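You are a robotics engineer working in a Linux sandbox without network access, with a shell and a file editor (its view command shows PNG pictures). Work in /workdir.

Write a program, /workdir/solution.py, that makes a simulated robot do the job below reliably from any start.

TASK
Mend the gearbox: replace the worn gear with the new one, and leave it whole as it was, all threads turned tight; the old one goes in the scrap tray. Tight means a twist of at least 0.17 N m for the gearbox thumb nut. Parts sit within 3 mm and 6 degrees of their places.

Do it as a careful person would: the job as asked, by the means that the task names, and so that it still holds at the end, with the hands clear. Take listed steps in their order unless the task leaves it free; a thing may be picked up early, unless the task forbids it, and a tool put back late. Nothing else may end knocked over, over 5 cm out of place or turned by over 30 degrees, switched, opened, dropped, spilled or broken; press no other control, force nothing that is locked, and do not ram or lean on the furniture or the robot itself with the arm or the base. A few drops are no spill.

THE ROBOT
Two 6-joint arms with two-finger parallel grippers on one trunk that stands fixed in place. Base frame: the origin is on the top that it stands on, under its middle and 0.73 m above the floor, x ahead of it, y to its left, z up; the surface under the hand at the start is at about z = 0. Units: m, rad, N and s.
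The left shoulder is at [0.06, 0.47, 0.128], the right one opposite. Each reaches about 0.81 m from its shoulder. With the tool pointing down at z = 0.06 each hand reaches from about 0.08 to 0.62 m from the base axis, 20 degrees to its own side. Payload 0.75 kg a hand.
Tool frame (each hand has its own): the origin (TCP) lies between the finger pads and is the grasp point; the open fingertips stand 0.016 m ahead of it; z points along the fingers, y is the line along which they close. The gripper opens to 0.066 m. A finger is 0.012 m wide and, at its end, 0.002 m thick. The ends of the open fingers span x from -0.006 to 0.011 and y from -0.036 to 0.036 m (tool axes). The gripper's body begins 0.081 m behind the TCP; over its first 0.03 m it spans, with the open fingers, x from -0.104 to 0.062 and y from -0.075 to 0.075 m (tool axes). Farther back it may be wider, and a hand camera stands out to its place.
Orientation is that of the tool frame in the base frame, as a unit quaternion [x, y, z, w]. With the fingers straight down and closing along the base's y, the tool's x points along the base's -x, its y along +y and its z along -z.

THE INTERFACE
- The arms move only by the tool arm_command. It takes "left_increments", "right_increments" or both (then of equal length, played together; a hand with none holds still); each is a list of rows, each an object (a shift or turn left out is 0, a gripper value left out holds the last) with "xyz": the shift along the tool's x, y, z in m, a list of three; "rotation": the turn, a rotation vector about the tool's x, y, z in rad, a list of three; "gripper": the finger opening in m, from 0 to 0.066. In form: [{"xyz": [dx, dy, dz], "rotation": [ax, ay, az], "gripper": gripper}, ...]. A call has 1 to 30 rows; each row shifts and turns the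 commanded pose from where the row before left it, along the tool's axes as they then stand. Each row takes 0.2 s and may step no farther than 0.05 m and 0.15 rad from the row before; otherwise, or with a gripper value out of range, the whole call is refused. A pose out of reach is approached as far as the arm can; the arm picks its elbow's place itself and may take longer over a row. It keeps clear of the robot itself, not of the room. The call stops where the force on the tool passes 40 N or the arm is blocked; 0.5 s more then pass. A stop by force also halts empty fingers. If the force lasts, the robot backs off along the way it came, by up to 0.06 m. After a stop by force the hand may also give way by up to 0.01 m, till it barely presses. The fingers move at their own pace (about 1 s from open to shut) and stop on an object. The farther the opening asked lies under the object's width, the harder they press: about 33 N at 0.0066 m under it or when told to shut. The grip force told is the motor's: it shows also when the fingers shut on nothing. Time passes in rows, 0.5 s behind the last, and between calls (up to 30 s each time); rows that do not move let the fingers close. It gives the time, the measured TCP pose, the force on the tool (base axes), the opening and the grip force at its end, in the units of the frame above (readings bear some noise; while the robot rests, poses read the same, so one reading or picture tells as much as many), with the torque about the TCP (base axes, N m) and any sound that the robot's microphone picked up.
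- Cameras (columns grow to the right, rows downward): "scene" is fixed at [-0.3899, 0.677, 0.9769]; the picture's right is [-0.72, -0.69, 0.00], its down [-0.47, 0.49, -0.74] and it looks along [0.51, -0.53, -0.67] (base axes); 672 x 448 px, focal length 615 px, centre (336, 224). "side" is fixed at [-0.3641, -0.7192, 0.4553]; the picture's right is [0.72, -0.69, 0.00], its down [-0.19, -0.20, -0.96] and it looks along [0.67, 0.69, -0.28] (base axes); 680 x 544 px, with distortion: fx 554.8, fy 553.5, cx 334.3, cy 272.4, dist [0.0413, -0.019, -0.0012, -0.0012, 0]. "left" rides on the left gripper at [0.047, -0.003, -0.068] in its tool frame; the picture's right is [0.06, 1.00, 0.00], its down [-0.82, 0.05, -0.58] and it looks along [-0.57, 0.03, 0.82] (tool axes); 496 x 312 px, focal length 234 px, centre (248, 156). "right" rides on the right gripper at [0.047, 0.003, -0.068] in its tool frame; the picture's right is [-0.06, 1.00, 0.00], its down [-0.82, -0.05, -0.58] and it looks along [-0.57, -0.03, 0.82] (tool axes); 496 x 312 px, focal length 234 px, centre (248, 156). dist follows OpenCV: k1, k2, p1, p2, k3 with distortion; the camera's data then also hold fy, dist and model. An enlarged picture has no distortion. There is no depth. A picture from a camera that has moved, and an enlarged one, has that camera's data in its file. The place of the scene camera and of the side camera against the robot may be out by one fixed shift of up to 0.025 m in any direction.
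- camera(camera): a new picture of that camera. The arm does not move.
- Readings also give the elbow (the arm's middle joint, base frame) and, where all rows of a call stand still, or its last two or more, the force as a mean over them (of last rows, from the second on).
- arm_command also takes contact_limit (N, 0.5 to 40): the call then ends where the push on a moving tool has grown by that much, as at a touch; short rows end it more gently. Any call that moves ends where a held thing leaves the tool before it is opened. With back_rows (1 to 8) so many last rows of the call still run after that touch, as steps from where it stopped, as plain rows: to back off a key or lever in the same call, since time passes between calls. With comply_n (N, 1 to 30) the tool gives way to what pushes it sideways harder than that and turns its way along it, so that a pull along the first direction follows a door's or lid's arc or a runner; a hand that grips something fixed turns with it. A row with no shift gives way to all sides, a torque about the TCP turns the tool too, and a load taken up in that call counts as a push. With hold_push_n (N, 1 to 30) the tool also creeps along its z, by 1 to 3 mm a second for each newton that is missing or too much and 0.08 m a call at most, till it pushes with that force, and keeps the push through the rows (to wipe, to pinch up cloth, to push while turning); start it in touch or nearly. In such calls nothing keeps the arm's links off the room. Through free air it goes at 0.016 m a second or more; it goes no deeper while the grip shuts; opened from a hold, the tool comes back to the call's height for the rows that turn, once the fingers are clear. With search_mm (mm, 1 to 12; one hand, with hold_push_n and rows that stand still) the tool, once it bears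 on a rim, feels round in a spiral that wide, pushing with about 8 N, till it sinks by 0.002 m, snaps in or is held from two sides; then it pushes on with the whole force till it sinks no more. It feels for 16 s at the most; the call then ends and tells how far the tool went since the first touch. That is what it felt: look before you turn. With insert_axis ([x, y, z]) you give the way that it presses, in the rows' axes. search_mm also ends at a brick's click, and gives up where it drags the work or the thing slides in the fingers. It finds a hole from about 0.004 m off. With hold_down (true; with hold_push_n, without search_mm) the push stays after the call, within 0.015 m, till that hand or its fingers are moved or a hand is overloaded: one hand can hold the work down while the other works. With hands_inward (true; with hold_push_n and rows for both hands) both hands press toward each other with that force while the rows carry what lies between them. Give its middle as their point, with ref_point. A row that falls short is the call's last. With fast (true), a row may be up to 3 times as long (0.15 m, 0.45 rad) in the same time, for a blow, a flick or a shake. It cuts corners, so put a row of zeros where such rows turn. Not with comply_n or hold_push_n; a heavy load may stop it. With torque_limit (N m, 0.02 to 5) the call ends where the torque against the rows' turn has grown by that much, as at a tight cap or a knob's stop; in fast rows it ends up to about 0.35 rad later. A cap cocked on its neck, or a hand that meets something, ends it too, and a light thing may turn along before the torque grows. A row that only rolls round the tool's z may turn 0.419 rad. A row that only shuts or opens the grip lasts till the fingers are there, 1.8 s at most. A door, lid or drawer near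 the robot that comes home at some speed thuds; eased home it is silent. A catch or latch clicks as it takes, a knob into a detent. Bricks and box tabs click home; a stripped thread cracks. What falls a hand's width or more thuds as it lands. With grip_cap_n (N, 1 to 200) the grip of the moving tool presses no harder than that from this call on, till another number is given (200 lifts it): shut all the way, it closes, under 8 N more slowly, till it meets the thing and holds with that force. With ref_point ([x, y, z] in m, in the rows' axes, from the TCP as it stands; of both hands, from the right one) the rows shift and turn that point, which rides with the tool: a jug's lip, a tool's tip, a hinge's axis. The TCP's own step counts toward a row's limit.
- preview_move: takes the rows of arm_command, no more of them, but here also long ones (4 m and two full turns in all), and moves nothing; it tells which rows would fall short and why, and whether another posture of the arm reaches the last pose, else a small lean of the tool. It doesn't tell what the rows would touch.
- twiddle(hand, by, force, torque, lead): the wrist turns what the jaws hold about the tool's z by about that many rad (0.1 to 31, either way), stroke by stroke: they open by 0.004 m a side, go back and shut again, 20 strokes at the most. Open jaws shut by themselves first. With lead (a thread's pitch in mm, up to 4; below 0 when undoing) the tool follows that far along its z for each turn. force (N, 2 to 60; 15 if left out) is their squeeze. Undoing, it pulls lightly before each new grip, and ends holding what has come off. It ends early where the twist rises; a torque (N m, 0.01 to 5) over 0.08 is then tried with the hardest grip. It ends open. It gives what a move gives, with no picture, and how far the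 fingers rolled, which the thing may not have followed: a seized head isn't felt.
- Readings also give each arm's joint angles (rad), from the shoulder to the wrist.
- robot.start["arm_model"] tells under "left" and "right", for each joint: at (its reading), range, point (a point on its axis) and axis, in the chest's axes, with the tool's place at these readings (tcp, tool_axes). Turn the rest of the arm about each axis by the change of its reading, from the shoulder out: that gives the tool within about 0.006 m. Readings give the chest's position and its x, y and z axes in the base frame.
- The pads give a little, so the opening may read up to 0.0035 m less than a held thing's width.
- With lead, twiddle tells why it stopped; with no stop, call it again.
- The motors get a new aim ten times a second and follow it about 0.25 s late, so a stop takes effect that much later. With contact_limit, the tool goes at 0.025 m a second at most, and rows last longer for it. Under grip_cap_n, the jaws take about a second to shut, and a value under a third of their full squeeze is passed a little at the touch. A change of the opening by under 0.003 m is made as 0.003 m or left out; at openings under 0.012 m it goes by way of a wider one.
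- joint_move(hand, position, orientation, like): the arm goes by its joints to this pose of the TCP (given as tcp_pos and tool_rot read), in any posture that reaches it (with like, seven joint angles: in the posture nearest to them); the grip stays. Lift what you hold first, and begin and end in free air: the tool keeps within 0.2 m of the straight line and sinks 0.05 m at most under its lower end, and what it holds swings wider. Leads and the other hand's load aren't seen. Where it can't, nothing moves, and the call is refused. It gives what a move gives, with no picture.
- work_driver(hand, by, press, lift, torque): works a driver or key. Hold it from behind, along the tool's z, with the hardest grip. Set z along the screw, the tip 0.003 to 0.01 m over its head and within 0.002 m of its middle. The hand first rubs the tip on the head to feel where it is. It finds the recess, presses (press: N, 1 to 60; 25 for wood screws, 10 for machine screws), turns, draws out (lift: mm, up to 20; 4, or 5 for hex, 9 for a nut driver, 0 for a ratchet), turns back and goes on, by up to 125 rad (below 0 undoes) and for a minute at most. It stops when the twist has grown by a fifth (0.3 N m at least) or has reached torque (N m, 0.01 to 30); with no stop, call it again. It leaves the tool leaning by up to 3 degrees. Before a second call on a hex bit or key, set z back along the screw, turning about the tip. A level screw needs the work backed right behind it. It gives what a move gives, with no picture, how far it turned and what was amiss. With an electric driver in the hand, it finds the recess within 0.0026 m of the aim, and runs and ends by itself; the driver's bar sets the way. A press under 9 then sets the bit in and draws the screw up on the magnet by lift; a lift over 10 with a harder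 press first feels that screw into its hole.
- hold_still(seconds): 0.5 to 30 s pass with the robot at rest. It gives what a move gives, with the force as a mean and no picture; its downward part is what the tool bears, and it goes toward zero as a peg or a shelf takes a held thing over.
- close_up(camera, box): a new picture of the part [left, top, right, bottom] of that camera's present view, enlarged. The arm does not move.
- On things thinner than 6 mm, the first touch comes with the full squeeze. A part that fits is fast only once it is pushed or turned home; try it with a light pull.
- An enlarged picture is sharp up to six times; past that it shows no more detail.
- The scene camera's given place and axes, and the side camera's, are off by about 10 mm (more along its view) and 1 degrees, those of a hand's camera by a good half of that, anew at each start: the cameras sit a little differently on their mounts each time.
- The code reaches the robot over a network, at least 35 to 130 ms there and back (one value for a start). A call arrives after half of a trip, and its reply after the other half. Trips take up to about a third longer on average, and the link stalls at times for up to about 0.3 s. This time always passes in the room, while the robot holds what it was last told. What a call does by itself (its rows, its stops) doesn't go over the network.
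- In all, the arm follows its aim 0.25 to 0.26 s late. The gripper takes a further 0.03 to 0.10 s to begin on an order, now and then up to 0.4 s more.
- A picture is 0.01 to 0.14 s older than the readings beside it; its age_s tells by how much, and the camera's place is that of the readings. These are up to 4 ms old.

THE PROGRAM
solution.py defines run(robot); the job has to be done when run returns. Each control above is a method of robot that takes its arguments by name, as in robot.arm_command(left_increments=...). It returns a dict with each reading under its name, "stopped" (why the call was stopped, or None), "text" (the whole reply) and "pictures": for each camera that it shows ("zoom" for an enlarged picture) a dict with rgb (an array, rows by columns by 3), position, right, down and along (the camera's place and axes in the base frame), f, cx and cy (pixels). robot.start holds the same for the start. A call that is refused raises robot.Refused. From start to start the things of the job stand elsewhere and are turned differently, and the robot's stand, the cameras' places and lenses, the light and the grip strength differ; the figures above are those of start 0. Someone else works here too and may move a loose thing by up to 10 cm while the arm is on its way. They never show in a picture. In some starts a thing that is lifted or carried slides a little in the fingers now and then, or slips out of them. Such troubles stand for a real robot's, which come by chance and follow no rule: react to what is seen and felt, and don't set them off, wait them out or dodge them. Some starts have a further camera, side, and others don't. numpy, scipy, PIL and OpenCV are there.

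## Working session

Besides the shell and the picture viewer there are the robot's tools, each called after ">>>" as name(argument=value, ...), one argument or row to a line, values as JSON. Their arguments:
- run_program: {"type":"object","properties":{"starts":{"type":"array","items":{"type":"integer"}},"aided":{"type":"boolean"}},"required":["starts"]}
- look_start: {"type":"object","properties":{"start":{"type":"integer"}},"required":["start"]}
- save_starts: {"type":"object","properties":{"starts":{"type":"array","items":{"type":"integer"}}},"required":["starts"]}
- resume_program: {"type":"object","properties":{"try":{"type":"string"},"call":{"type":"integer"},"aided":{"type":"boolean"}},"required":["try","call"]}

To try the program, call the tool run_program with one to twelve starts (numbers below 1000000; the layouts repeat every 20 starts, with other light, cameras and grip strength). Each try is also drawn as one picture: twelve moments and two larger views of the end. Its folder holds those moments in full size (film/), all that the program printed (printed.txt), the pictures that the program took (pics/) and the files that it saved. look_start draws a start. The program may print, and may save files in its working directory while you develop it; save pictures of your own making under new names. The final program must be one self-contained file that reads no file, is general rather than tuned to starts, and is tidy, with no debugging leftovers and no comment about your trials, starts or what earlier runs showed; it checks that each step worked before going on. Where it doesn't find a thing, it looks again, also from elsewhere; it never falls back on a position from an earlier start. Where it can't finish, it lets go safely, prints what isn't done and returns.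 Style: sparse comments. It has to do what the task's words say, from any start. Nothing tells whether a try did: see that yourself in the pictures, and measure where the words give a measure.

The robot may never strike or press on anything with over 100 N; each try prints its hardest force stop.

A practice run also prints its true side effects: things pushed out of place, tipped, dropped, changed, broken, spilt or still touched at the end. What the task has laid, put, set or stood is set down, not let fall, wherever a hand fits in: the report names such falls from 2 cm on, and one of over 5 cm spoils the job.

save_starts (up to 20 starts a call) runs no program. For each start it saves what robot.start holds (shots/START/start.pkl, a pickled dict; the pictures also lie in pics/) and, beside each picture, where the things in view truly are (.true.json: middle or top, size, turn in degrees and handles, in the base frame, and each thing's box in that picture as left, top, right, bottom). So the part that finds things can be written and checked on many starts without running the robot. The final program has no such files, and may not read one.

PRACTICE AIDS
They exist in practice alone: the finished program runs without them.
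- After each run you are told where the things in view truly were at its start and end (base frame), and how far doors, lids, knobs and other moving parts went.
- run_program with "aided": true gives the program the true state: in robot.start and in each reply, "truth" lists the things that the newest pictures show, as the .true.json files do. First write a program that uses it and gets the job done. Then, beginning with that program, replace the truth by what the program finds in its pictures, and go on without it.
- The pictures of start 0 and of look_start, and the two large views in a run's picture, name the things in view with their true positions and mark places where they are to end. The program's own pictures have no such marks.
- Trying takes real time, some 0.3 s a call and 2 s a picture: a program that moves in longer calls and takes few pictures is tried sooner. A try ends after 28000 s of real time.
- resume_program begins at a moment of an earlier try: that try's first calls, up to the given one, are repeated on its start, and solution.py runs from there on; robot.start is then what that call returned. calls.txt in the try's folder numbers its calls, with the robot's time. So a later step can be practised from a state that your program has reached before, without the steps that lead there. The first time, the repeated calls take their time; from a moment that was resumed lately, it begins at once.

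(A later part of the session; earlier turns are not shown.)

```bash
cd /workdir && cat dev/vis.py
```

```text
import numpy as np
import cv2
from scipy.spatial.transform import Rotation

MM = 1e-3
DEG = np.pi / 180


def pose(p=(0, 0, 0), R=None):
    T = np.eye(4)
    T[:3, 3] = p
    if R is not None:
        T[:3, :3] = R
    return T


def turn(v):
    return Rotation.from_rotvec(v).as_matrix()


def spin(angle):
    return pose(R=turn([0, 0, angle]))


def align(a, b):
    """The least turn that takes direction a to direction b."""
    axis = np.cross(a, b)
    return turn(axis / max(np.linalg.norm(axis), 1e-9) * np.arctan2(np.linalg.norm(axis), np.dot(a, b)))


def tilt(T):
    return np.arccos(np.clip(T[2, 2], -1, 1))


def apart(a, b):
    """Level distance."""
    return np.linalg.norm(np.asarray(a)[..., :2] - np.asarray(b)[..., :2], axis=-1)


def inv(T):
    return pose(-T[:3, :3].T @ T[:3, 3], T[:3, :3].T)


def apply(T, P):
    return np.asarray(P) @ T[:3, :3].T + T[:3, 3]


def step(x):
    return pose(x[:3], turn(x[3:]))


def gap(A, B):
    """The step that leads from pose A to pose B, in A's axes."""
    D = inv(A) @ B
    return np.r_[D[:3, 3], Rotation.from_matrix(D[:3, :3]).as_rotvec()]


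def spread(*sigma):
    """Covariance from mm (three) and degrees (three)."""
    return np.diag((np.array(sigma, float) * ([MM] * 3 + [DEG] * 3)) ** 2)


def moved(cov, T):
    """A step's covariance, told in the frame that stands at T in the old one."""
    R, p = T[:3, :3].T, T[:3, 3]
    A = np.block([[R, R @ np.cross(p, np.eye(3))], [np.zeros((3, 3)), R]])
    return A @ cov @ A.T


def strokes(a, b, pitch):
    """Points and directions along the segments a-b."""
    a, b = np.atleast_2d(a), np.atleast_2d(b)
    length = np.linalg.norm(b - a, axis=1)
    n = np.maximum(1, np.round(length / pitch)).astype(int)
    i = np.repeat(np.arange(len(a)), n)
    t = (np.arange(len(i)) - np.repeat(np.cumsum(n) - n, n) + 0.5) / n[i]
    return np.c_[a[i] + t[:, None] * (b - a)[i], (b - a)[i] / length[i, None]]


def level(xy, z):
    return np.c_[xy, np.full(len(xy), z)]


def circle(r, n, at=(0, 0)):
    a = np.arange(n) * 2 * np.pi / n
    return np.c_[np.cos(a), np.sin(a)] * r + at


class Prism:
    """An upright convex solid. With pitch None it only hides things."""

    def __init__(self, outline, z0, z1, pitch=2 * MM, foot=True):
        self.xy, self.z0, self.z1 = np.array(outline, float), z0, z1
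        self.pitch, self.foot = pitch, foot
        side = np.roll(self.xy, -1, 0) - self.xy
        self.normal = np.c_[side[:, 1], -side[:, 0]] / np.linalg.norm(side, axis=1)[:, None]
        self.offset = (self.normal * self.xy).sum(1)

    def edges(self, eye):
        if self.pitch is None:
            return np.zeros((0, 6))
        a, b = self.xy, np.roll(self.xy, -1, 0)
        front = self.normal @ eye[:2] > self.offset
        sharp = (self.normal * np.roll(self.normal, 1, 0)).sum(1) < 0.5
        up = (front != np.roll(front, 1)) | (front & sharp)
        out = [strokes(level(a, self.z1), level(b, self.z1), self.pitch),
               strokes(level(a[up], self.z0), level(a[up], self.z1), self.pitch)]
        if self.foot:
            out.append(strokes(level(a[front], self.z0), level(b[front], self.z0), self.pitch))
        return np.vstack(out)

    def hides(self, P, eye, margin):
        d = eye - P
        N = np.vstack([level(self.normal, 0), [0, 0, 1], [0, 0, -1]])
        room = np.r_[self.offset, self.z1, -self.z0] + margin - P @ N.T
        rate = d @ N.T
        t = room / np.where(np.abs(rate) < 1e-9, 1e-9, rate)
        enter = np.where(rate < 0, t, 0).max(1)
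        return np.maximum(enter, 0.004) < np.where(rate > -1e-9, t, 1).min(1)

    def distance(self, P):
        beside = (P[..., :2] @ self.normal.T - self.offset).max(-1)
        return np.hypot(np.maximum(beside, 0), np.maximum(np.maximum(P[..., 2] - self.z1, self.z0 - P[..., 2]), 0))


class Ring:
    """A level circle drawn on a surface."""

    def __init__(self, r, z, at=(0, 0), n=20):
        xy = circle(r / np.cos(np.pi / n), n, at)
        self.samples = strokes(level(xy, z), level(np.roll(xy, -1, 0), z), 1.0)

    def edges(self, eye):
        return self.samples

    def hides(self, P, eye, margin):
        return np.zeros(len(P), bool)


class Teeth(Ring):
    """The upper outline of a gear wheel of module 1 mm."""

    def __init__(self, count, z, flanks_only=False):
        a = (np.arange(count)[:, None] + [-0.36, -0.13, 0.13, 0.36]).ravel() * 2 * np.pi / count
        r = (count / 2 + np.tile([-1.3, 1.05, 1.05, -1.3], count)) * MM
        P = level(np.c_[np.cos(a), np.sin(a)] * r[:, None], z)
        self.samples = strokes(P, np.roll(P, -1, 0), 1.0)[::2 if flanks_only else 1]


class Placed:
    """Solids that stand at a pose of their own. If not drawn, they only hide things."""

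    def __init__(self, T, solids, drawn=True):
        self.T, self.back, self.solids, self.drawn = T, inv(T), solids, drawn

    def edges(self, eye):
        if not self.drawn:
            return np.zeros((0, 6))
        E = outline(self.solids, apply(self.back, eye))
        return np.c_[apply(self.T, E[:, :3]), E[:, 3:] @ self.T[:3, :3].T]

    def hides(self, P, eye, margin):
        P, eye = apply(self.back, P), apply(self.back, eye)
        return np.any([s.hides(P, eye, margin if self.drawn else 1.5 * MM) for s in self.solids], 0)

    def distance(self, P):
        P = apply(self.back, P)
        return np.min([s.distance(P) for s in self.solids if hasattr(s, "distance")], 0)


def outline(solids, eye):
    """The edge samples of a thing that can be seen from eye."""
    parts = [s.edges(eye) for s in solids]
    E = np.vstack(parts)
    owner = np.repeat(np.arange(len(solids)), [len(p) for p in parts])
    seen = np.ones(len(E), bool)
    for i, s in enumerate(solids):
        seen &= ~(s.hides(E[:, :3], eye, -0.1 * MM) & (owner != i))
    return E[seen]


class View:
    """One picture. cover(P) tells which points (camera frame) other things hide."""

    def __init__(self, picture):
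        self.rgb = picture["rgb"]
        self.f = picture["f"]
        self.centre = np.array([picture["cx"], picture["cy"]]) - 0.5
        self.told = pose(picture["position"], Rotation.from_matrix(
            np.array([picture["right"], picture["down"], picture["along"]]).T).as_matrix())
        self.size = np.array(self.rgb.shape[1::-1])
        self.img = cv2.GaussianBlur(self.rgb.astype(np.float32), (0, 0), 0.7)
        gx = cv2.Sobel(self.img, cv2.CV_32F, 1, 0) / 8
        gy = cv2.Sobel(self.img, cv2.CV_32F, 0, 1) / 8
        xx, yy, xy = (gx * gx).sum(2), (gy * gy).sum(2), (gx * gy).sum(2)
        self.grain = max(float(np.sqrt(np.percentile(xx + yy, 40))), 0.5)
        self.floor = 2 * self.grain + 0.04 * cv2.blur(self.img.mean(2), (7, 7))
        self.field = np.dstack([xx - yy, 2 * xy]) / (xx + yy + 4 * self.floor ** 2)[..., None]
        self.blurred, self.tints = {}, {}

    def project(self, P):
        return P[..., :2] / np.maximum(P[..., 2:], 1e-3) * self.f + self.centre

    def rays(self, uv):
        uv = np.asarray(uv, float)
        return np.concatenate([(uv - self.centre) / self.f, np.ones(uv.shape[:-1] + (1,))], -1)

    def inside(self, uv, border=2):
        return ((uv > border) & (uv < self.size - 1 - border)).all(-1)

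    def sample(self, image, uv):
        flat = uv.reshape(-1, uv.shape[-2], 2).astype(np.float32)
        out = cv2.remap(image, flat, None, cv2.INTER_LINEAR, borderMode=cv2.BORDER_REPLICATE)
        return out.reshape(uv.shape[:-1] + image.shape[2:])

    def draw(self, X, E):
        """Pixel, unit normal and the normal shift per pose step of each edge sample."""
        P, T = apply(X, E[:, :3]), E[:, 3:6] @ X[:3, :3].T
        z = np.maximum(P[:, 2:], 1e-3)
        t = T[:, :2] - P[:, :2] / z * T[:, 2:]
        n = np.c_[-t[:, 1], t[:, 0]] / np.maximum(np.linalg.norm(t, axis=1), 1e-9)[:, None]
        g = np.c_[n, -(n * P[:, :2] / z).sum(1)] * self.f / z @ X[:3, :3]
        return self.project(P), n, np.c_[g, np.cross(E[:, :3], g)]

    def agreement(self, uv, n, blur):
        if blur not in self.blurred:
            self.blurred[blur] = cv2.GaussianBlur(self.field, (0, 0), blur) * np.float32(np.hypot(1, blur / 1.5))
        F = self.sample(self.blurred[blur], uv)
        nx, ny = n[..., 0], n[..., 1]
        return (F[..., 0] * (nx * nx - ny * ny) + F[..., 1] * 2 * nx * ny) * self.inside(uv, 0)

    def tint(self, name):
        """How well each pixel has the named colour, from 0 to 1."""
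        if name not in self.tints:
            r, g, b = np.log(self.img + 8).transpose(2, 0, 1)
            shade = np.log(cv2.blur(self.img[..., 1], (101, 101)) + 8) - g
            grey = np.minimum(0.45 - (r - b), 0.45 - (b - r)) / 0.2
            value = {"blue": (b - r - 0.2) / 0.3, "red": (r - g - 0.5) / 0.3, "yellow": (g - b - 0.7) / 0.3,
                     "brown": 1 - grey, "grey": grey, "white": np.minimum(grey, (0.4 - shade) / 0.3),
                     "dark": (shade - 0.15) / 0.4, "black": np.minimum(grey + 0.5, (shade - 0.15) / 0.4)}[name]
            self.tints[name] = np.clip(value, 0, 1)
        return self.tints[name]

    def candidates(self, uv, n, reach):
        """Offsets along the normals at which edges lie, and how sure each one is."""
        s = np.arange(-reach - 2, reach + 3)
        line = uv[:, None] + s[None, :, None] * n[:, None]
        t = np.c_[n[:, 1], -n[:, 0]][:, None]
        profile = sum(self.sample(self.img, line + k * t) for k in (-1, 0, 1)) / 3
        g = np.linalg.norm(profile[:, 2:] - profile[:, :-2], axis=2) / 2
        a, b, c = g[:, :-2], g[:, 1:-1], g[:, 2:]
        peak = (b >= a) & (b > c) & self.inside(line[:, 2:-2])
        where = s[2:-2] + np.clip(0.5 * (a - c) / np.minimum(a - 2 * b + c, -1e-6), -0.5, 0.5)
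        sure = b ** 2 / (b ** 2 + self.sample(self.floor, line[:, 2:-2]) ** 2 * 2)
        aligned = np.clip(self.agreement(line[:, 2:-2].swapaxes(0, 1), n, 0.7).T * 2, 0, 1)
        return where, peak * sure * aligned


def visible(view, X, shape, cover):
    E = outline(shape, inv(X)[:3, 3])
    P = apply(X, E[:, :3])
    keep = (P[:, 2] > 0.02) & view.inside(view.project(P))
    if cover is not None:
        keep[keep] = ~cover(P[keep])
    return E[keep]


def search(view, X, shape, cov, cover=None, keep=4):
    """Likely poses near X, found by drawing ever narrower random guesses."""
    rng = np.random.default_rng(0)
    E = visible(view, X, shape, cover)
    if len(E) < 10:
        return [X]
    E = E[::max(1, len(E) // 250)]
    uv, n, J = view.draw(X, E)
    root = np.linalg.cholesky(cov)
    width = np.sqrt(((J @ root) ** 2).sum(1).mean())
    pool = rng.normal(size=(4000, 6)) * 1.2
    for k in range(5):
        blur = float(np.clip(np.round(width / 3 / 1.7 ** k), 1, 8))
        x = pool @ root.T
        P = np.einsum("kij,nj->kni", turn(x[:, 3:]), E[:, :3]) + x[:, None, :3]
        score = view.agreement(view.project(apply(X, P)), n, blur).mean(1) - 0.004 * (pool ** 2).sum(1)
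        best = pool[np.argsort(-score)[:40]]
        pool = np.vstack([best, np.repeat(best, 30, 0) + rng.normal(size=(1200, 6)) * 0.3 / 1.5 ** k])
    found = []
    for b in best:
        if all(np.abs(J @ root @ (b - o)).mean() > 1 for o in found):
            found.append(b)
    return [X @ step(root @ b) for b in found[:keep]]


class Fit:
    def __init__(self, X, cov, hits, count):
        self.X, self.cov, self.hits, self.count, self.share = X, cov, hits, count, hits / max(count, 1)


def refine(view, shape, cover, X, prior, cov):
    """Fits a thing's pose in the camera frame to the picture's edges."""
    weight = np.linalg.inv(cov)
    for width in (3, 2, 1.2, 0.8):
        E = visible(view, X, shape, cover)
        if not len(E):
            return Fit(prior, cov, 0, 0)
        uv, n, J = view.draw(X, E)
        D, W = view.candidates(uv, n, int(2.5 * width) + 1)
        x, off = np.zeros(6), gap(X, prior)
        trust = 0.5 / width ** 2
        for _ in range(6):
            p = W * np.exp(-0.5 * ((D - (J @ x)[:, None]) / width) ** 2)
            p /= p.sum(1, keepdims=True) + 0.2
            H = trust * (J * p.sum(1)[:, None]).T @ J + weight
            x = np.linalg.solve(H, trust * J.T @ (p * D).sum(1) + weight @ off)
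        X = X @ step(x)
    hits = (W * np.exp(-0.5 * ((D - (J @ x)[:, None]) / 0.7) ** 2)).max(1).sum()
    return Fit(X, np.linalg.inv(H), hits, len(J))


def locate(view, shape, prior, cov, cover=None, rough=None, twists=(0,)):
    weight = np.linalg.inv(cov)
    guesses = [prior] + search(view, prior, rough or shape, cov, cover)
    fits = [refine(view, shape, cover, X @ spin(a), prior, cov) for X in guesses for a in twists]
    return max(fits, key=lambda f: f.hits - gap(prior, f.X) @ weight @ gap(prior, f.X))


def colouring(view, X, patches):
    """How well the (colour, points, weight) patches of a thing match the picture, for each of many poses."""
    score = 0
    for name, points, weight in patches:
        uv = view.project(points @ X[:, :3, :3].swapaxes(1, 2) + X[:, None, :3, 3])
        score = score + weight * (view.sample(view.tint(name), uv) * view.inside(uv, 0)).mean(1)
    return score


def sweep(view, eye, places, patches, shape=None, blur=1, cover=None, keep=4):
    """Those of many poses at which a thing's colours and upper edges match best, with their scores."""
    X = inv(eye) @ places
    shown = (X[:, 2, 3] > 0.03) & view.inside(view.project(X[:, :3, 3]))
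    if cover is not None:
        shown[shown] = ~cover(X[shown, :3, 3])
    places, X = places[shown], X[shown]
    score = np.zeros(len(X))
    for i in range(0, len(X), 8000):
        Y = X[i:i + 8000]
        score[i:i + 8000] = colouring(view, Y, patches)
        if shape:
            E = outline(shape, np.array([0, 0, 1.0]))
            E = E[::max(1, len(E) // 60)]
            a, b = (view.project(P @ Y[:, :3, :3].swapaxes(1, 2) + Y[:, None, :3, 3])
                    for P in (E[:, :3], E[:, :3] + MM * E[:, 3:]))
            n = (b - a)[..., ::-1] * [-1, 1] / (np.linalg.norm(b - a, axis=2)[..., None] + 1e-9)
            score[i:i + 8000] += 1.5 * view.agreement(a, n, blur).mean(1)
    found = []
    while len(found) < keep and len(score):
        i = np.argmax(score)
        found.append((places[i], score[i]))
        apart = np.linalg.norm(places[:, :3, 3] - places[i, :3, 3], axis=1) > 0.02
        places, score = places[apart], score[apart]
    return found


def scatter(centre, radius, pitch, yaws=(0,)):
    """Upright poses on a level grid round a point."""
    g = np.arange(-radius, radius + pitch / 2, pitch)
    x, y = (a.ravel() for a in np.meshgrid(g, g))
    xy = np.c_[x, y][np.hypot(x, y) <= radius]
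    T = np.repeat([spin(a) for a in yaws], len(xy), 0)
    T[:, :3, 3] = np.tile(level(xy, 0) + centre, (len(yaws), 1))
    return T


FINGER = np.array([[18.87, 17.78, -28], [9.58, 1.46, 14.49], [9.58, -0.08, 14.49],
                   [-0.37, -0.08, 14.49], [-12.19, 2.68, -24]]) * MM


def finger_lines(width):
    return [(FINGER + [0, width / 2, 0]) * [1, side, 1] for side in (-1, 1)]


class Fingers(Ring):
    def __init__(self, width):
        self.samples = np.vstack([strokes(F[:-1], F[1:], 1.2 * MM) for F in finger_lines(width)])


def finger_cover(tool_in_camera, width):
    """Tells which points of the camera frame lie behind a finger or just beside it."""
    scale, half = 200, 260
    mask = np.zeros((2 * half, 2 * half), np.uint8)
    for side, F in zip((-1, 1), finger_lines(width)):
        P = apply(tool_in_camera, F)
        uv = P[:, :2] / P[:, 2:]
        far = uv[4] + 3 * (uv[4] - uv[3])
        shoulder = uv[0] + 0.3 * (uv[0] - uv[1])
        polygon = np.vstack([uv, far, far + [3 * side, 0], shoulder + [3 * side, 0], shoulder])
        cv2.fillPoly(mask, [np.round(polygon * scale + half).astype(np.int32)], 1)
    mask[half + int(0.62 * scale):] = 1
    mask = cv2.dilate(mask, np.ones((5, 5), np.uint8))

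    def cover(P):
        ij = np.clip(np.round(P[:, :2] / P[:, 2:] * scale + half), 0, 2 * half - 1).astype(int)
        return mask[ij[:, 1], ij[:, 0]] > 0
    return cover


def rounded(hx, hy, r, n=4):
    a = np.linspace(0, np.pi / 2, n)
    return np.vstack([np.c_[np.cos(a + k * np.pi / 2), np.sin(a + k * np.pi / 2)] * r + np.array(s) * [hx - r, hy - r]
                      for k, s in enumerate([(1, 1), (-1, 1), (-1, -1), (1, -1)])])


def oblong(x0, x1, y0, y1):
    return [(x0, y0), (x1, y0), (x1, y1), (x0, y1)]
```

```bash
cd /workdir && cat dev/kit.py dev/arm.py dev/devlog.py
```

```text
from vis import *
#<
BOARD = 0.009
STUD, SHAFT = 0.088, 0.036
CASE_TOP, POST_TOP, SHAFT_TOP, BRIDGE_TOP, STUD_TOP = 0.0432, 0.073, 0.078, 0.081, 0.088
THREAD, PITCH = 6.05 * MM, 1 * MM


def patch(x0, x1, y0, y1, z, nx=2, ny=4):
    return np.array([(x, y, z) for x in np.linspace(x0, x1, nx) for y in np.linspace(y0, y1, ny)])


def dots(r, z, n=8):
    return level(circle(r, n), z)


CASE = [Prism(oblong(-.0395, .0395, -.1035, .1035), BOARD, CASE_TOP, 3 * MM, foot=False)]
CASE += [Ring(.0026, .0448, (a * .031, b * .095), 8) for a in (-1, 1) for b in (-1, 1)]
CASE += [Prism(circle(.0069, 32, (0, y)), CASE_TOP, POST_TOP) for y in (-STUD, STUD)]
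MOTOR = Placed(pose((0, .066, .027), turn([0, np.pi / 2, 0])), [Prism(circle(.012, 24), .04, .09, foot=False)])
OUTPUT_GEAR = Prism(circle(.027, 16, (0, -SHAFT)), CASE_TOP, .052, None)
CASE_COLOURS = [("blue", patch(-.033, .033, -.095, .095, CASE_TOP, 2, 8), 0.6),
                ("blue", np.vstack([patch(-.039, .039, -.09, .09, .025, 2, 4), patch(-.03, .03, -.103, .103, .025, 3, 2)]), 0.6),
                ("blue", patch(-.004, .004, -.07, .07, BRIDGE_TOP, 2, 4), -0.15),
                ("blue", np.vstack([patch(-.056, .056, -.09, .09, .03, 2, 5), patch(-.03, .03, -.125, .125, .03, 3, 2)]), -0.5),
                ("brown", patch(-.09, .09, -.14, .14, BOARD, 2, 5), 0.2)]
# The gearbox with its shafts and studs, and the leaflet that leans back behind the board.
BULK = [CASE[0], Prism(oblong(-.027, .027, -.065, .075), CASE_TOP, .062), Prism(oblong(-.008, .008, -.1, .1), 0, STUD_TOP),
        MOTOR, Placed(pose((.2, 0, 0), turn([0, 35 * DEG, 0])), [Prism(oblong(0, .05, -.26, .26), 0, .35)])]
BOARD_SPAN = np.array([[-.114, -.2245], [.184, .2245]])
POLE = [Prism(circle(.055, 12), 0, .1), Prism(circle(.03, 12), 0, 1)]


class Part:
    """A loose thing. Its frame lies in the middle of its underside."""

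    def __init__(self, name, solids, colours, seat=None, rise=0.0, grip=0.0, width=0.0, teeth=0, face=0.0, rest=None):
        self.name, self.solids, self.colours = name, solids, colours
        self.grip, self.width, self.teeth, self.rise = grip, width, teeth, rise
        self.exact = [Teeth(teeth, face)] + rest if teeth else solids
        self.rough = [Teeth(teeth, face, True)] + rest if teeth else solids
        self.rim = solids[0].xy
        self.radius = np.linalg.norm(self.rim, axis=1).max()
        self.round = np.linalg.norm(self.rim, axis=1).min() > 0.95 * self.radius and len(self.rim) > 16
        self.top = max(s.z1 for s in solids if isinstance(s, Prism))
        self.seat = None if seat is None else pose(seat)
        self.mounted, self.height = seat is not None, 0.0
        self.pose, self.lost = None, False


def nut(y):
    solids = [Prism(circle(.012, 32), .006, .0168, 1.5 * MM), Prism(circle(.0068, 32), 0, .006, 1.5 * MM)]
    colours = [("black", np.vstack([dots(.003, .017, 3), dots(.008, .017)]), 1), ("black", dots(.024, .005, 12), -1)]
    return Part("thumb nut", solids, colours, (0, y, BRIDGE_TOP), STUD_TOP - BRIDGE_TOP, .0185, .024)


def bridge():
    solids = [Prism(rounded(.01405, .1, .008), 0, .008, 3 * MM)]
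    solids += [Ring(.0033, .008, (0, y), 12) for y in (-STUD, -SHAFT, 0, SHAFT, STUD)]
    colours = [("grey", patch(-.008, .008, -.092, .092, .008, 2, 8), 1), ("grey", patch(-.026, .026, -.09, .09, 0, 2, 6), -0.6),
               ("grey", patch(-.005, .005, -.112, .112, 0, 2, 2), -0.2)]
    return Part("bridge", solids, colours, (0, 0, POST_TOP), STUD_TOP - POST_TOP, .0135, .028)


def middle_gear():
    rest = [Prism(circle(.008, 24), .019, .029), Ring(.0032, .029, n=16)]
    solids = [Prism(circle(.026, 32), .010, .019, 5 * MM), Prism(circle(.01, 16), 0, .010, None)] + rest
    colours = [("red", np.vstack([dots(.013, .019), dots(.022, .019, 12)]), 1), ("red", dots(.038, .012, 12), -1)]
    return Part("middle gear", solids, colours, (0, 0, CASE_TOP), SHAFT_TOP - CASE_TOP, .035, .016, 52, .019, rest)


def first_gear(name, colour):
    bore = Ring(.0032, .019, n=16)
    solids = [Prism(circle(.022, 32), 0, .009, 4 * MM), Prism(circle(.010, 20), .009, .019, 3 * MM), bore]
    colours = [(colour, np.vstack([dots(.0065, .019), dots(.017, .009)]), 0.6), ("dark", dots(.001, .019, 3), 0.4),
               ("dark", dots(.0065, .019), -0.4)]
    rest = [Prism(circle(.011, 20), .009, .019, None), bore]
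    return Part(name, solids, colours, (0, SHAFT, CASE_TOP), SHAFT_TOP - CASE_TOP, .0255, .021, 44, .009, rest)


def scrap_tray():
    solids = [Prism(rounded(.055, .0425, .009), 0, .022, 3 * MM)]
    colours = [("yellow", patch(-.047, .047, -.035, .035, .018, 5, 4), 1), ("yellow", patch(-.066, .066, -.04, .04, .015, 2, 3), -0.5),
               ("yellow", patch(-.05, .05, -.054, .054, .015, 4, 2), -0.5)]
    return Part("scrap tray", solids, colours)


def spot_gearbox(view, eye, shape, cover=None):
    """The gearbox's pose from one picture, and how well it fits."""
    places = scatter(np.array([0.3, 0, 0]), 0.42, 0.012, np.arange(0, 180, 12) * DEG)
    fits = []
    for T, score in sweep(view, eye, places, CASE_COLOURS, cover=cover, keep=2):
        if score > 0.35:
            fits += [locate(view, shape + [MOTOR], inv(eye) @ T @ spin(a), spread(9, 9, 9, 2, 2, 6), cover) for a in (0, np.pi)]
    if not fits:
        return None, 0
    best = max(fits, key=lambda f: f.hits)
    T = eye @ best.X
    middle, origin = apply(T, [0, 0, 0.05]), eye[:3, 3]
    middle = origin + (middle - origin) * (origin[2] - 0.05) / (origin[2] - middle[2])
    return pose((middle[0], middle[1], 0)) @ spin(np.arctan2(T[1, 0], T[0, 0])), best.share
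from vis import *
from devlog import note
from scipy.linalg import block_diag
#<
JOINTS = [0, 1, 3, 4, 5, 6]
PLAY = np.array([3, 16, 7, 5, 7, 5]) * 1e-3
UP = np.array([0, 0, 1.0])


class Trouble(Exception):
    """A step went wrong and may be tried again."""


def downward(yaw):
    """Fingers down; the hand camera looks toward the heading yaw."""
    return turn([0, 0, yaw]) @ np.diag([-1.0, 1, -1])


def miss(A, B):
    """Shift and turn from pose A to pose B, in the outer axes."""
    return np.r_[B[:3, 3] - A[:3, 3], Rotation.from_matrix(B[:3, :3] @ A[:3, :3].T).as_rotvec()]


def shifted(T, x):
    return pose(T[:3, 3] + x[:3], turn(x[3:]) @ T[:3, :3] if len(x) > 3 else T[:3, :3])


def raised(T, by):
    return shifted(T, UP * by)


def hand_points(opening):
    """Points on the outside of the fingers, the camera and the gripper's body, in the tool frame."""
    fingers = [(x, side * (opening / 2 + 0.002 + 0.385 * h), 0.0145 - h) for h in np.arange(0, 0.09, 0.012)
               for x in (-0.003 - 0.31 * h, 0.002, 0.008 + 0.22 * h) for side in (-1, 1)]
    camera = [(x, y, -0.05) for x in (0.03, 0.055, 0.08) for y in (-0.025, 0, 0.025)]
    body = [(x, y, -0.081) for x in (-0.104, -0.02, 0.062) for y in (-0.075, 0, 0.075)]
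    return np.array(fingers + camera + body)


class Chain:
    def __init__(self, model, chest):
        self.tool = chest @ pose(model["tcp"], Rotation.from_matrix(np.array(model["tool_axes"]).T).as_matrix())
        axes = np.array(model["axis"])[JOINTS] @ chest[:3, :3].T
        self.sense = np.r_[np.ones(5), -np.sign(axes[5] @ self.tool[:3, 2])]
        self.axes = axes * (self.sense / np.linalg.norm(axes, axis=1))[:, None]
        self.zero = np.array(model["at"])[JOINTS] * self.sense
        self.range = np.array(model["range"])[JOINTS]
        self.points = apply(chest, np.array(model["point"])[JOINTS])

    def forward(self, q):
        T, points, axes = np.eye(4), [], []
        for point, axis, R in zip(self.points, self.axes, turn(self.axes * (q - self.zero)[:, None])):
            points.append(apply(T, point))
            axes.append(T[:3, :3] @ axis)
            T = T @ pose(point - R @ point, R)
        T = T @ self.tool
        return T, np.vstack([np.cross(axes, T[:3, 3] - np.array(points)).T, np.array(axes).T])

    def solve(self, goal, q):
        for _ in range(40):
            T, J = self.forward(q)
            e = miss(T, goal)
            if np.abs(e).max() < 1e-6:
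                break
            dq = np.linalg.solve(J.T @ J + 1e-5 * np.eye(6), J.T @ e)
            q = np.clip(q + dq / max(1, np.abs(dq).max() / 0.3), self.range[:, 0] + 0.03, self.range[:, 1] - 0.03)
        return q


class Friction:
    """Learns where each joint's aim rests, and how far it has to lead before the joint slides."""

    def __init__(self):
        self.rest, self.play = np.zeros(6), PLAY.copy()
        self.cov = np.array([np.diag([4e-3, 0.3 * p]) ** 2 for p in PLAY])

    def doubt(self, amount):
        self.cov[:, 0, 0] += np.square(amount)

    def learn(self, way, lag, travel):
        self.doubt(4e-4 + 0.01 * np.minimum(travel, 0.5))
        self.cov[:, 1, 1] += (PLAY * (0.02 + 0.3 * np.minimum(travel, 0.5))) ** 2
        for j in np.flatnonzero(way):
            h = np.array([1, way[j]])
            gain = self.cov[j] @ h / (h @ self.cov[j] @ h + (8e-4 + 0.03 * min(travel[j], 0.05)) ** 2)
            change = gain * (lag[j] - self.rest[j] - way[j] * self.play[j])
            self.rest[j] += change[0]
            self.play[j] = np.clip(self.play[j] + change[1], 0.2 * PLAY[j], 3 * PLAY[j])
            self.cov[j] -= np.outer(gain, h @ self.cov[j])


class Arm:
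    """One arm. Poses given to it and told by it are true ones, in the base frame."""

    def __init__(self, robot, side):
        self.robot, self.side = robot, side
        start = robot.start
        self.chain = Chain(start["arm_model"][side], pose(start["chest position"], np.array(start["chest axes"]).T))
        self.shoulder = self.chain.points[1]
        self.friction, self.bias = Friction(), np.zeros(12)
        self.take(start)
        self.aim = self.q.copy()
        self.lens = View(start["pictures"][side])
        self.told_mount = inv(self.lens.told) @ self.reading
        self.finger_fit = self.see_fingers(self.lens)
        self.mount = self.finger_fit.X
        self.last_look, self.rolled, self.parked = self.q, False, False

    def see_fingers(self, view):
        """Where the fingers truly are before the hand's camera."""
        return locate(view, [Fingers(self.width)], self.told_mount, moved(spread(5, 5, 9, .5, .5, .5), self.told_mount))

    def cover(self):
        return finger_cover(self.finger_fit.X, self.width)

    def take(self, reply):
        s = self.side
        self.reply, self.clock = reply, reply["clock"]
        self.width, self.force = reply[s + "_width"], np.array(reply[s + "_contact_force"])
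        self.reading = pose(reply[s + "_tcp_pos"], Rotation.from_quat(reply[s + "_tool_rot"]).as_matrix())
        self.q = self.chain.solve(self.reading, np.array(reply[s + "_joint angles"])[JOINTS] * self.chain.sense)

    def error(self, q):
        """How far the hand truly is from its reading."""
        return self.chain.forward(q)[1] @ self.bias[:6] + self.bias[6:]

    def here(self):
        return shifted(self.reading, self.error(self.q))

    def eye(self):
        return self.here() @ inv(self.mount)

    def heading(self):
        R = self.here()
        return np.arctan2(-R[1, 0], -R[0, 0])

    def joints_for(self, goal, q=None):
        q = self.q if q is None else q
        for _ in range(2):
            q = self.chain.solve(shifted(goal, -self.error(q)), q)
        return q

    def rows(self, aims):
        """Turns joint aims into rows of tool steps."""
        rows, last = [], self.chain.forward(self.aim)[0]
        for q in aims:
            T = self.chain.forward(q)[0]
            x = gap(last, T)
            n = int(max(np.linalg.norm(x[:3]) / 0.049, np.linalg.norm(x[3:]) / 0.149)) + 1
            for k in range(n):
                xyz = turn(-x[3:] * k / n) @ x[:3] / n
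                rows.append({"xyz": np.round(xyz, 6).tolist(), "rotation": np.round(x[3:] / n, 6).tolist()})
            last = T
        self.aim = np.array(aims[-1])
        return rows

    def roll_rows(self, by, most=0.41):
        """Rows that turn the wrist by so much, anticlockwise seen from behind the hand."""
        n = int(abs(by) / most) + 1
        self.aim[5] += by
        return [{"rotation": [0, 0, -by / n]} for _ in range(n)]

    def roll_to(self, angle, width=None, pace=0.41, **options):
        """Sets the fingers, then turns the wrist. Tells whether it got there without a stop on torque."""
        grip = [] if width is None else [{"gripper": float(width)}]
        return self.play(grip + self.roll_rows(angle - self.aim[5], pace), **options)

    def play(self, rows, **options):
        self.parked = False
        for i in range(0, len(rows), 30):
            self.take(self.robot.arm_command(**{self.side + "_increments": rows[i:i + 30]}, **options))
            why = self.reply["stopped"]
            if why:
                note("    STOP", self.clock, why)
                self.aim = self.q.copy()
                self.friction.rest[:] = 0
                self.friction.doubt(2 * PLAY)
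                if options and "torque" in why:
                    return False
                raise Trouble(why.split(";")[0])
        return True

    def follow(self, path, width=None, free=True):
        """Leads the joints along a path, taking up each one's friction play, and then eases off."""
        friction = self.friction
        aims, last, way, run = [], self.q, np.zeros(6), np.zeros(6)
        for q in path:
            going = np.abs(q - last) > 5e-4
            run = np.where(going & (np.sign(q - last) != way), 0, run) + going * np.abs(q - last)
            way = np.where(going, np.sign(q - last), way)
            last = np.where(going, q, last)
            aims.append(last + friction.rest + way * friction.play)
        rows = self.rows(aims + [aims[-1], last + friction.rest])
        if width is not None:
            rows[0]["gripper"] = float(width)
        self.play(rows)
        note("    went", self.clock, len(rows), np.round((last - path[0]) * 1e3, 1), "short", np.round((last - self.q) * 1e3, 1), "rest", np.round(friction.rest * 1e3, 1), "play", np.round(friction.play * 1e3, 1))
        if free:
            friction.learn(way, aims[-1] - self.q, run)

    def line(self, goal, pace=0.03, start=None, q=None):
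        """Joint path of a straight move that starts and ends softly."""
        A = self.here() if start is None else start
        q = self.q if q is None else q
        x = miss(A, goal)
        a, b = miss(self.chain.forward(q)[0], A), self.error(self.joints_for(goal, q))
        n = int(np.ceil(1.25 * max(np.linalg.norm(x[:3]) / pace, np.linalg.norm(x[3:]) / 0.14, 1e-6)))
        path = []
        for t in np.arange(1, n + 1) / n:
            t = 0.3 * t + 0.7 * t * t * (3 - 2 * t)
            q = self.chain.solve(shifted(shifted(A, t * x), -(a + t * (b - a))), q)
            path.append(q)
        return path

    def move(self, *goals, pace=0.03, **options):
        path, start = [], None
        for goal in goals:
            path += self.line(goal, pace, start, path[-1] if path else None)
            start = goal
        self.follow(path, **options)

    def settle(self, goal, point=(0, 0, 0), side=0.4 * MM, height=1.2 * MM, lean=0.5 * DEG, tries=5):
        """Creeps until a point of the tool is at its place, moving as few joints as possible."""
        goal, lever = goal @ pose(point), goal[:3, :3] @ point
        scale = 1 / np.array([side, side, height, lean, lean, lean])
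        for attempt in range(tries + 1):
            e = miss(self.here() @ pose(point), goal) * scale
            note("    settle", self.side, np.round(e / scale / ([MM] * 3 + [DEG] * 3), 1))
            if max(np.hypot(e[0], e[1]), abs(e[2]), np.hypot(e[3], e[4]), abs(e[5])) < 1:
                return
            if attempt == tries:
                break
            J = self.chain.forward(self.q)[1]
            J = np.vstack([J[:3] + np.cross(J[3:].T, lever).T, J[3:]]) * scale[:, None]
            options = []
            for code in range(1, 64):
                used = (code >> np.arange(6)) & 1 > 0
                dq = np.zeros(6)
                dq[used] = np.linalg.lstsq(J[:, used], e, rcond=None)[0]
                options.append((((J @ dq - e) ** 2).sum() + ((J * 8e-4)[:, used] ** 2).sum(), code, dq))
            dq = min(options)[2]
            self.follow([self.q + dq / max(1, np.abs(dq).max() / 0.1)])
        if np.abs(e / scale / ([MM] * 3 + [DEG] * 3)).max() > 4:
            raise Trouble("the hand does not get to its place")

    def grip(self, width):
        self.play([{"gripper": float(width)}])

    def picture(self):
        return View(self.robot.camera(camera=self.side)["pictures"][self.side])

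    def close_up(self, point, zoom):
        """An enlarged picture round a point of the camera's frame."""
        half = self.lens.size / 2 / min(zoom, 6)
        middle = np.clip(self.lens.project(point), half, self.lens.size - half)
        box = [int(round(b)) for b in np.r_[middle - half, middle + half]]
        return View(self.robot.close_up(camera=self.side, box=box)["pictures"]["zoom"])


class Survey:
    """A Kalman filter for the gearbox's place, each arm's reading error and its camera's mount."""

    def __init__(self, arms):
        self.case, self.arms = None, arms
        one = [np.eye(6) * 0.012 ** 2, spread(6, 6, 5, 2.5, 2.5, 2.5), spread(2.5, 1.2, 0.05, 0.4, 0.4, 0.02)]
        self.cov = block_diag(np.zeros((3, 3)), *one, *one)

    def restart(self, case):
        self.case = case
        self.cov[:3], self.cov[:, :3] = 0, 0
        self.stir(12 * MM, 2.5 * DEG)

    def stir(self, shift, twist):
        self.cov[:3, :3] += np.diag([shift, shift, twist]) ** 2

    def slot(self, arm):
        return 3 + 18 * self.arms.index(arm)

    def doubt(self, arm, cov):
        i = self.slot(arm) + 6
        self.cov[i:i + 6, i:i + 6] += cov

    def effect(self, arm):
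        """How the state's errors show in the hand's pose as seen against the gearbox."""
        T, J = arm.here(), arm.chain.forward(arm.q)[1]
        d, i = T[:3, 3] - self.case[:3, 3], self.slot(arm)
        H = np.zeros((6, len(self.cov)))
        H[[0, 1, 5, 0, 1], [0, 1, 2, 2, 2]] = -1, -1, -1, d[1], -d[0]
        H[:, i:i + 18] = np.c_[J, np.eye(6), -np.kron(np.eye(2), T[:3, :3])]
        return H

    def expect(self, arm):
        """The gearbox's pose in the camera's frame, and its covariance."""
        travel = np.abs(arm.q - arm.last_look) @ [0.3, 0.3, 0.2, 0.1, 0.1, 0.01]
        arm.last_look = arm.q
        self.doubt(arm, spread(1, 1, 1, .35, .35, .35) * (0.02 + travel / 0.1))
        T, H = arm.here(), self.effect(arm)
        H = np.kron(np.eye(2), T[:3, :3].T) @ H
        return arm.mount @ inv(T) @ self.case, moved(H @ self.cov @ H.T, inv(T) @ self.case)

    def learn(self, arm, X, cov):
        T, H = self.case @ inv(X) @ arm.mount, self.effect(arm)
        A = np.kron(np.eye(2), T[:3, :3])
        noise = A @ moved(cov, inv(self.case) @ T) @ A.T + spread(.1, .1, .1, .05, .05, .05)
        gain = self.cov @ H.T @ np.linalg.inv(H @ self.cov @ H.T + noise)
        x = gain @ miss(arm.here(), T)
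        self.cov -= gain @ H @ self.cov
        self.cov = (self.cov + self.cov.T) / 2
        self.case = shifted(self.case, np.array([x[0], x[1], 0, 0, 0, x[2]]))
        for each in self.arms:
            i = self.slot(each)
            each.bias = each.bias + x[i:i + 12]
            each.mount = each.mount @ step(x[i + 12:i + 18])
"""Dev only: log, overlays, checkpoints."""
import numpy as np, os, pickle, time, cv2
np.set_printoptions(precision=4,suppress=True,linewidth=200)
FILE='log.txt'; COUNT=[0]; U=np.array([1e-3]*3+[np.pi/180]*3); T0=time.time()
def note(*a):
    open(FILE,'a').write(' '.join(str(x) for x in a)+'\n')
def truth_of(job,name):
    return [(o['centre'],o.get('tilt')) for o in getattr(job.robot,'truth',[]) if o['name'].endswith(name) and 'centre' in o]
def show(job,kind,view,fit,prior,part=None,colour=None):
    from vis import visible,gap,apply,inv
    from arm import miss
    arm=job.arm; COUNT[0]+=1
    shape=job.gearbox() if part is None else part.exact
    im=cv2.resize(view.rgb[:,:,::-1],None,fx=1.5,fy=1.5,interpolation=cv2.INTER_CUBIC); im=(255*(im/255.)**.7).astype(np.uint8)
    for X,c in((prior,(255,0,255)),(fit.X,(0,255,0))):
        E=visible(view,X,shape,arm.cover())
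        for u in (view.project(apply(X,E[:,:3]))+.5)*1.5-.5: cv2.circle(im,tuple(np.round(u*8).astype(int)),7 if X is fit.X else 4,c,-1,cv2.LINE_AA,3)
    name='%03d_%s'%(job.robot.n,kind if part is None else part.name.split()[0])
    cv2.putText(im,name+' %.2f'%fit.share,(4,im.shape[0]-8),0,.6,(0,255,255),2)
    os.makedirs('seen',exist_ok=True); cv2.imwrite('seen/%s.jpg'%name,im)
    pickle.dump(dict(n=job.robot.n,kind=kind,part=part and part.name,prior=prior,X=fit.X,eye=arm.eye(),mount=arm.mount,fingers=arm.finger_fit.X,width=arm.width,held=job.held is part,case=job.survey.case,side=arm.side),open('seen/all.pkl','ab'))
    if part is None:
        s=miss(arm.here(),job.survey.case@inv(fit.X)@arm.mount)
        note(' look',name[:3],arm.side[0],arm.clock,'%.2f'%fit.share,int(fit.hits),'surprise',np.round(s/U,1),'at',np.round((inv(job.survey.case)@arm.here())[:3,3]*1e3,1),'G',np.round(miss(np.eye(4),job.survey.case)[[0,1,5]]/U[[0,1,5]],1),'m',np.round(gap(arm.finger_fit.X,arm.mount)/U,1)[[0,1,3,4]])
    else:
        T=arm.eye()@fit.X
        note(' see ',name,arm.side[0],arm.clock,'%.2f'%fit.share,int(fit.hits),'col %.2f'%colour,'moved',np.round(miss(arm.here()@arm.mount.T@np.eye(4) if 0 else inv(arm.mount)@prior,inv(arm.mount)@fit.X)/U,1),'at',np.round(T[:3,3]*1e3,1),'tilt %.1f'%np.degrees(np.arccos(np.clip(T[2,2],-1,1))),truth_of(job,part.name))
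class Rec:
    def __init__(s,robot,base=0):
        s._r=robot; s.start=robot.start; s.Refused=robot.Refused; s.n=base; s._f=open('rec.pkl','wb'); pickle.dump(('start',{},robot.start,None),s._f); s.tag=None; s.truth=robot.start.get('truth') or []
    def __getattr__(s,n):
        if n.startswith('__'): raise AttributeError(n)
        f=getattr(s._r,n)
        def g(**k):
            r=f(**k); s.n+=1; pickle.dump((n,k,r,s.n),s._f); s._f.flush()
            if r.get('truth'): s.truth=r['truth']
            return r
        return g
def checkpoint(job,index,name=''):
    r=job.robot; job.robot=None
    for a in job.arms: a.robot=None
    pickle.dump((job,r.n),open('cp_%s.pkl'%index,'wb'))
    job.robot=r
    for a in job.arms: a.robot=r
    note('=== STEP',index,name,'call',r.n,'clock',max(a.clock for a in job.arms),'real %.0f'%(time.time()-T0))
def restore(robot,path):
    job,n=pickle.load(open(path,'rb'))
    job.robot=Rec(robot,n)
    for a in job.arms: a.robot=job.robot
    return job
```

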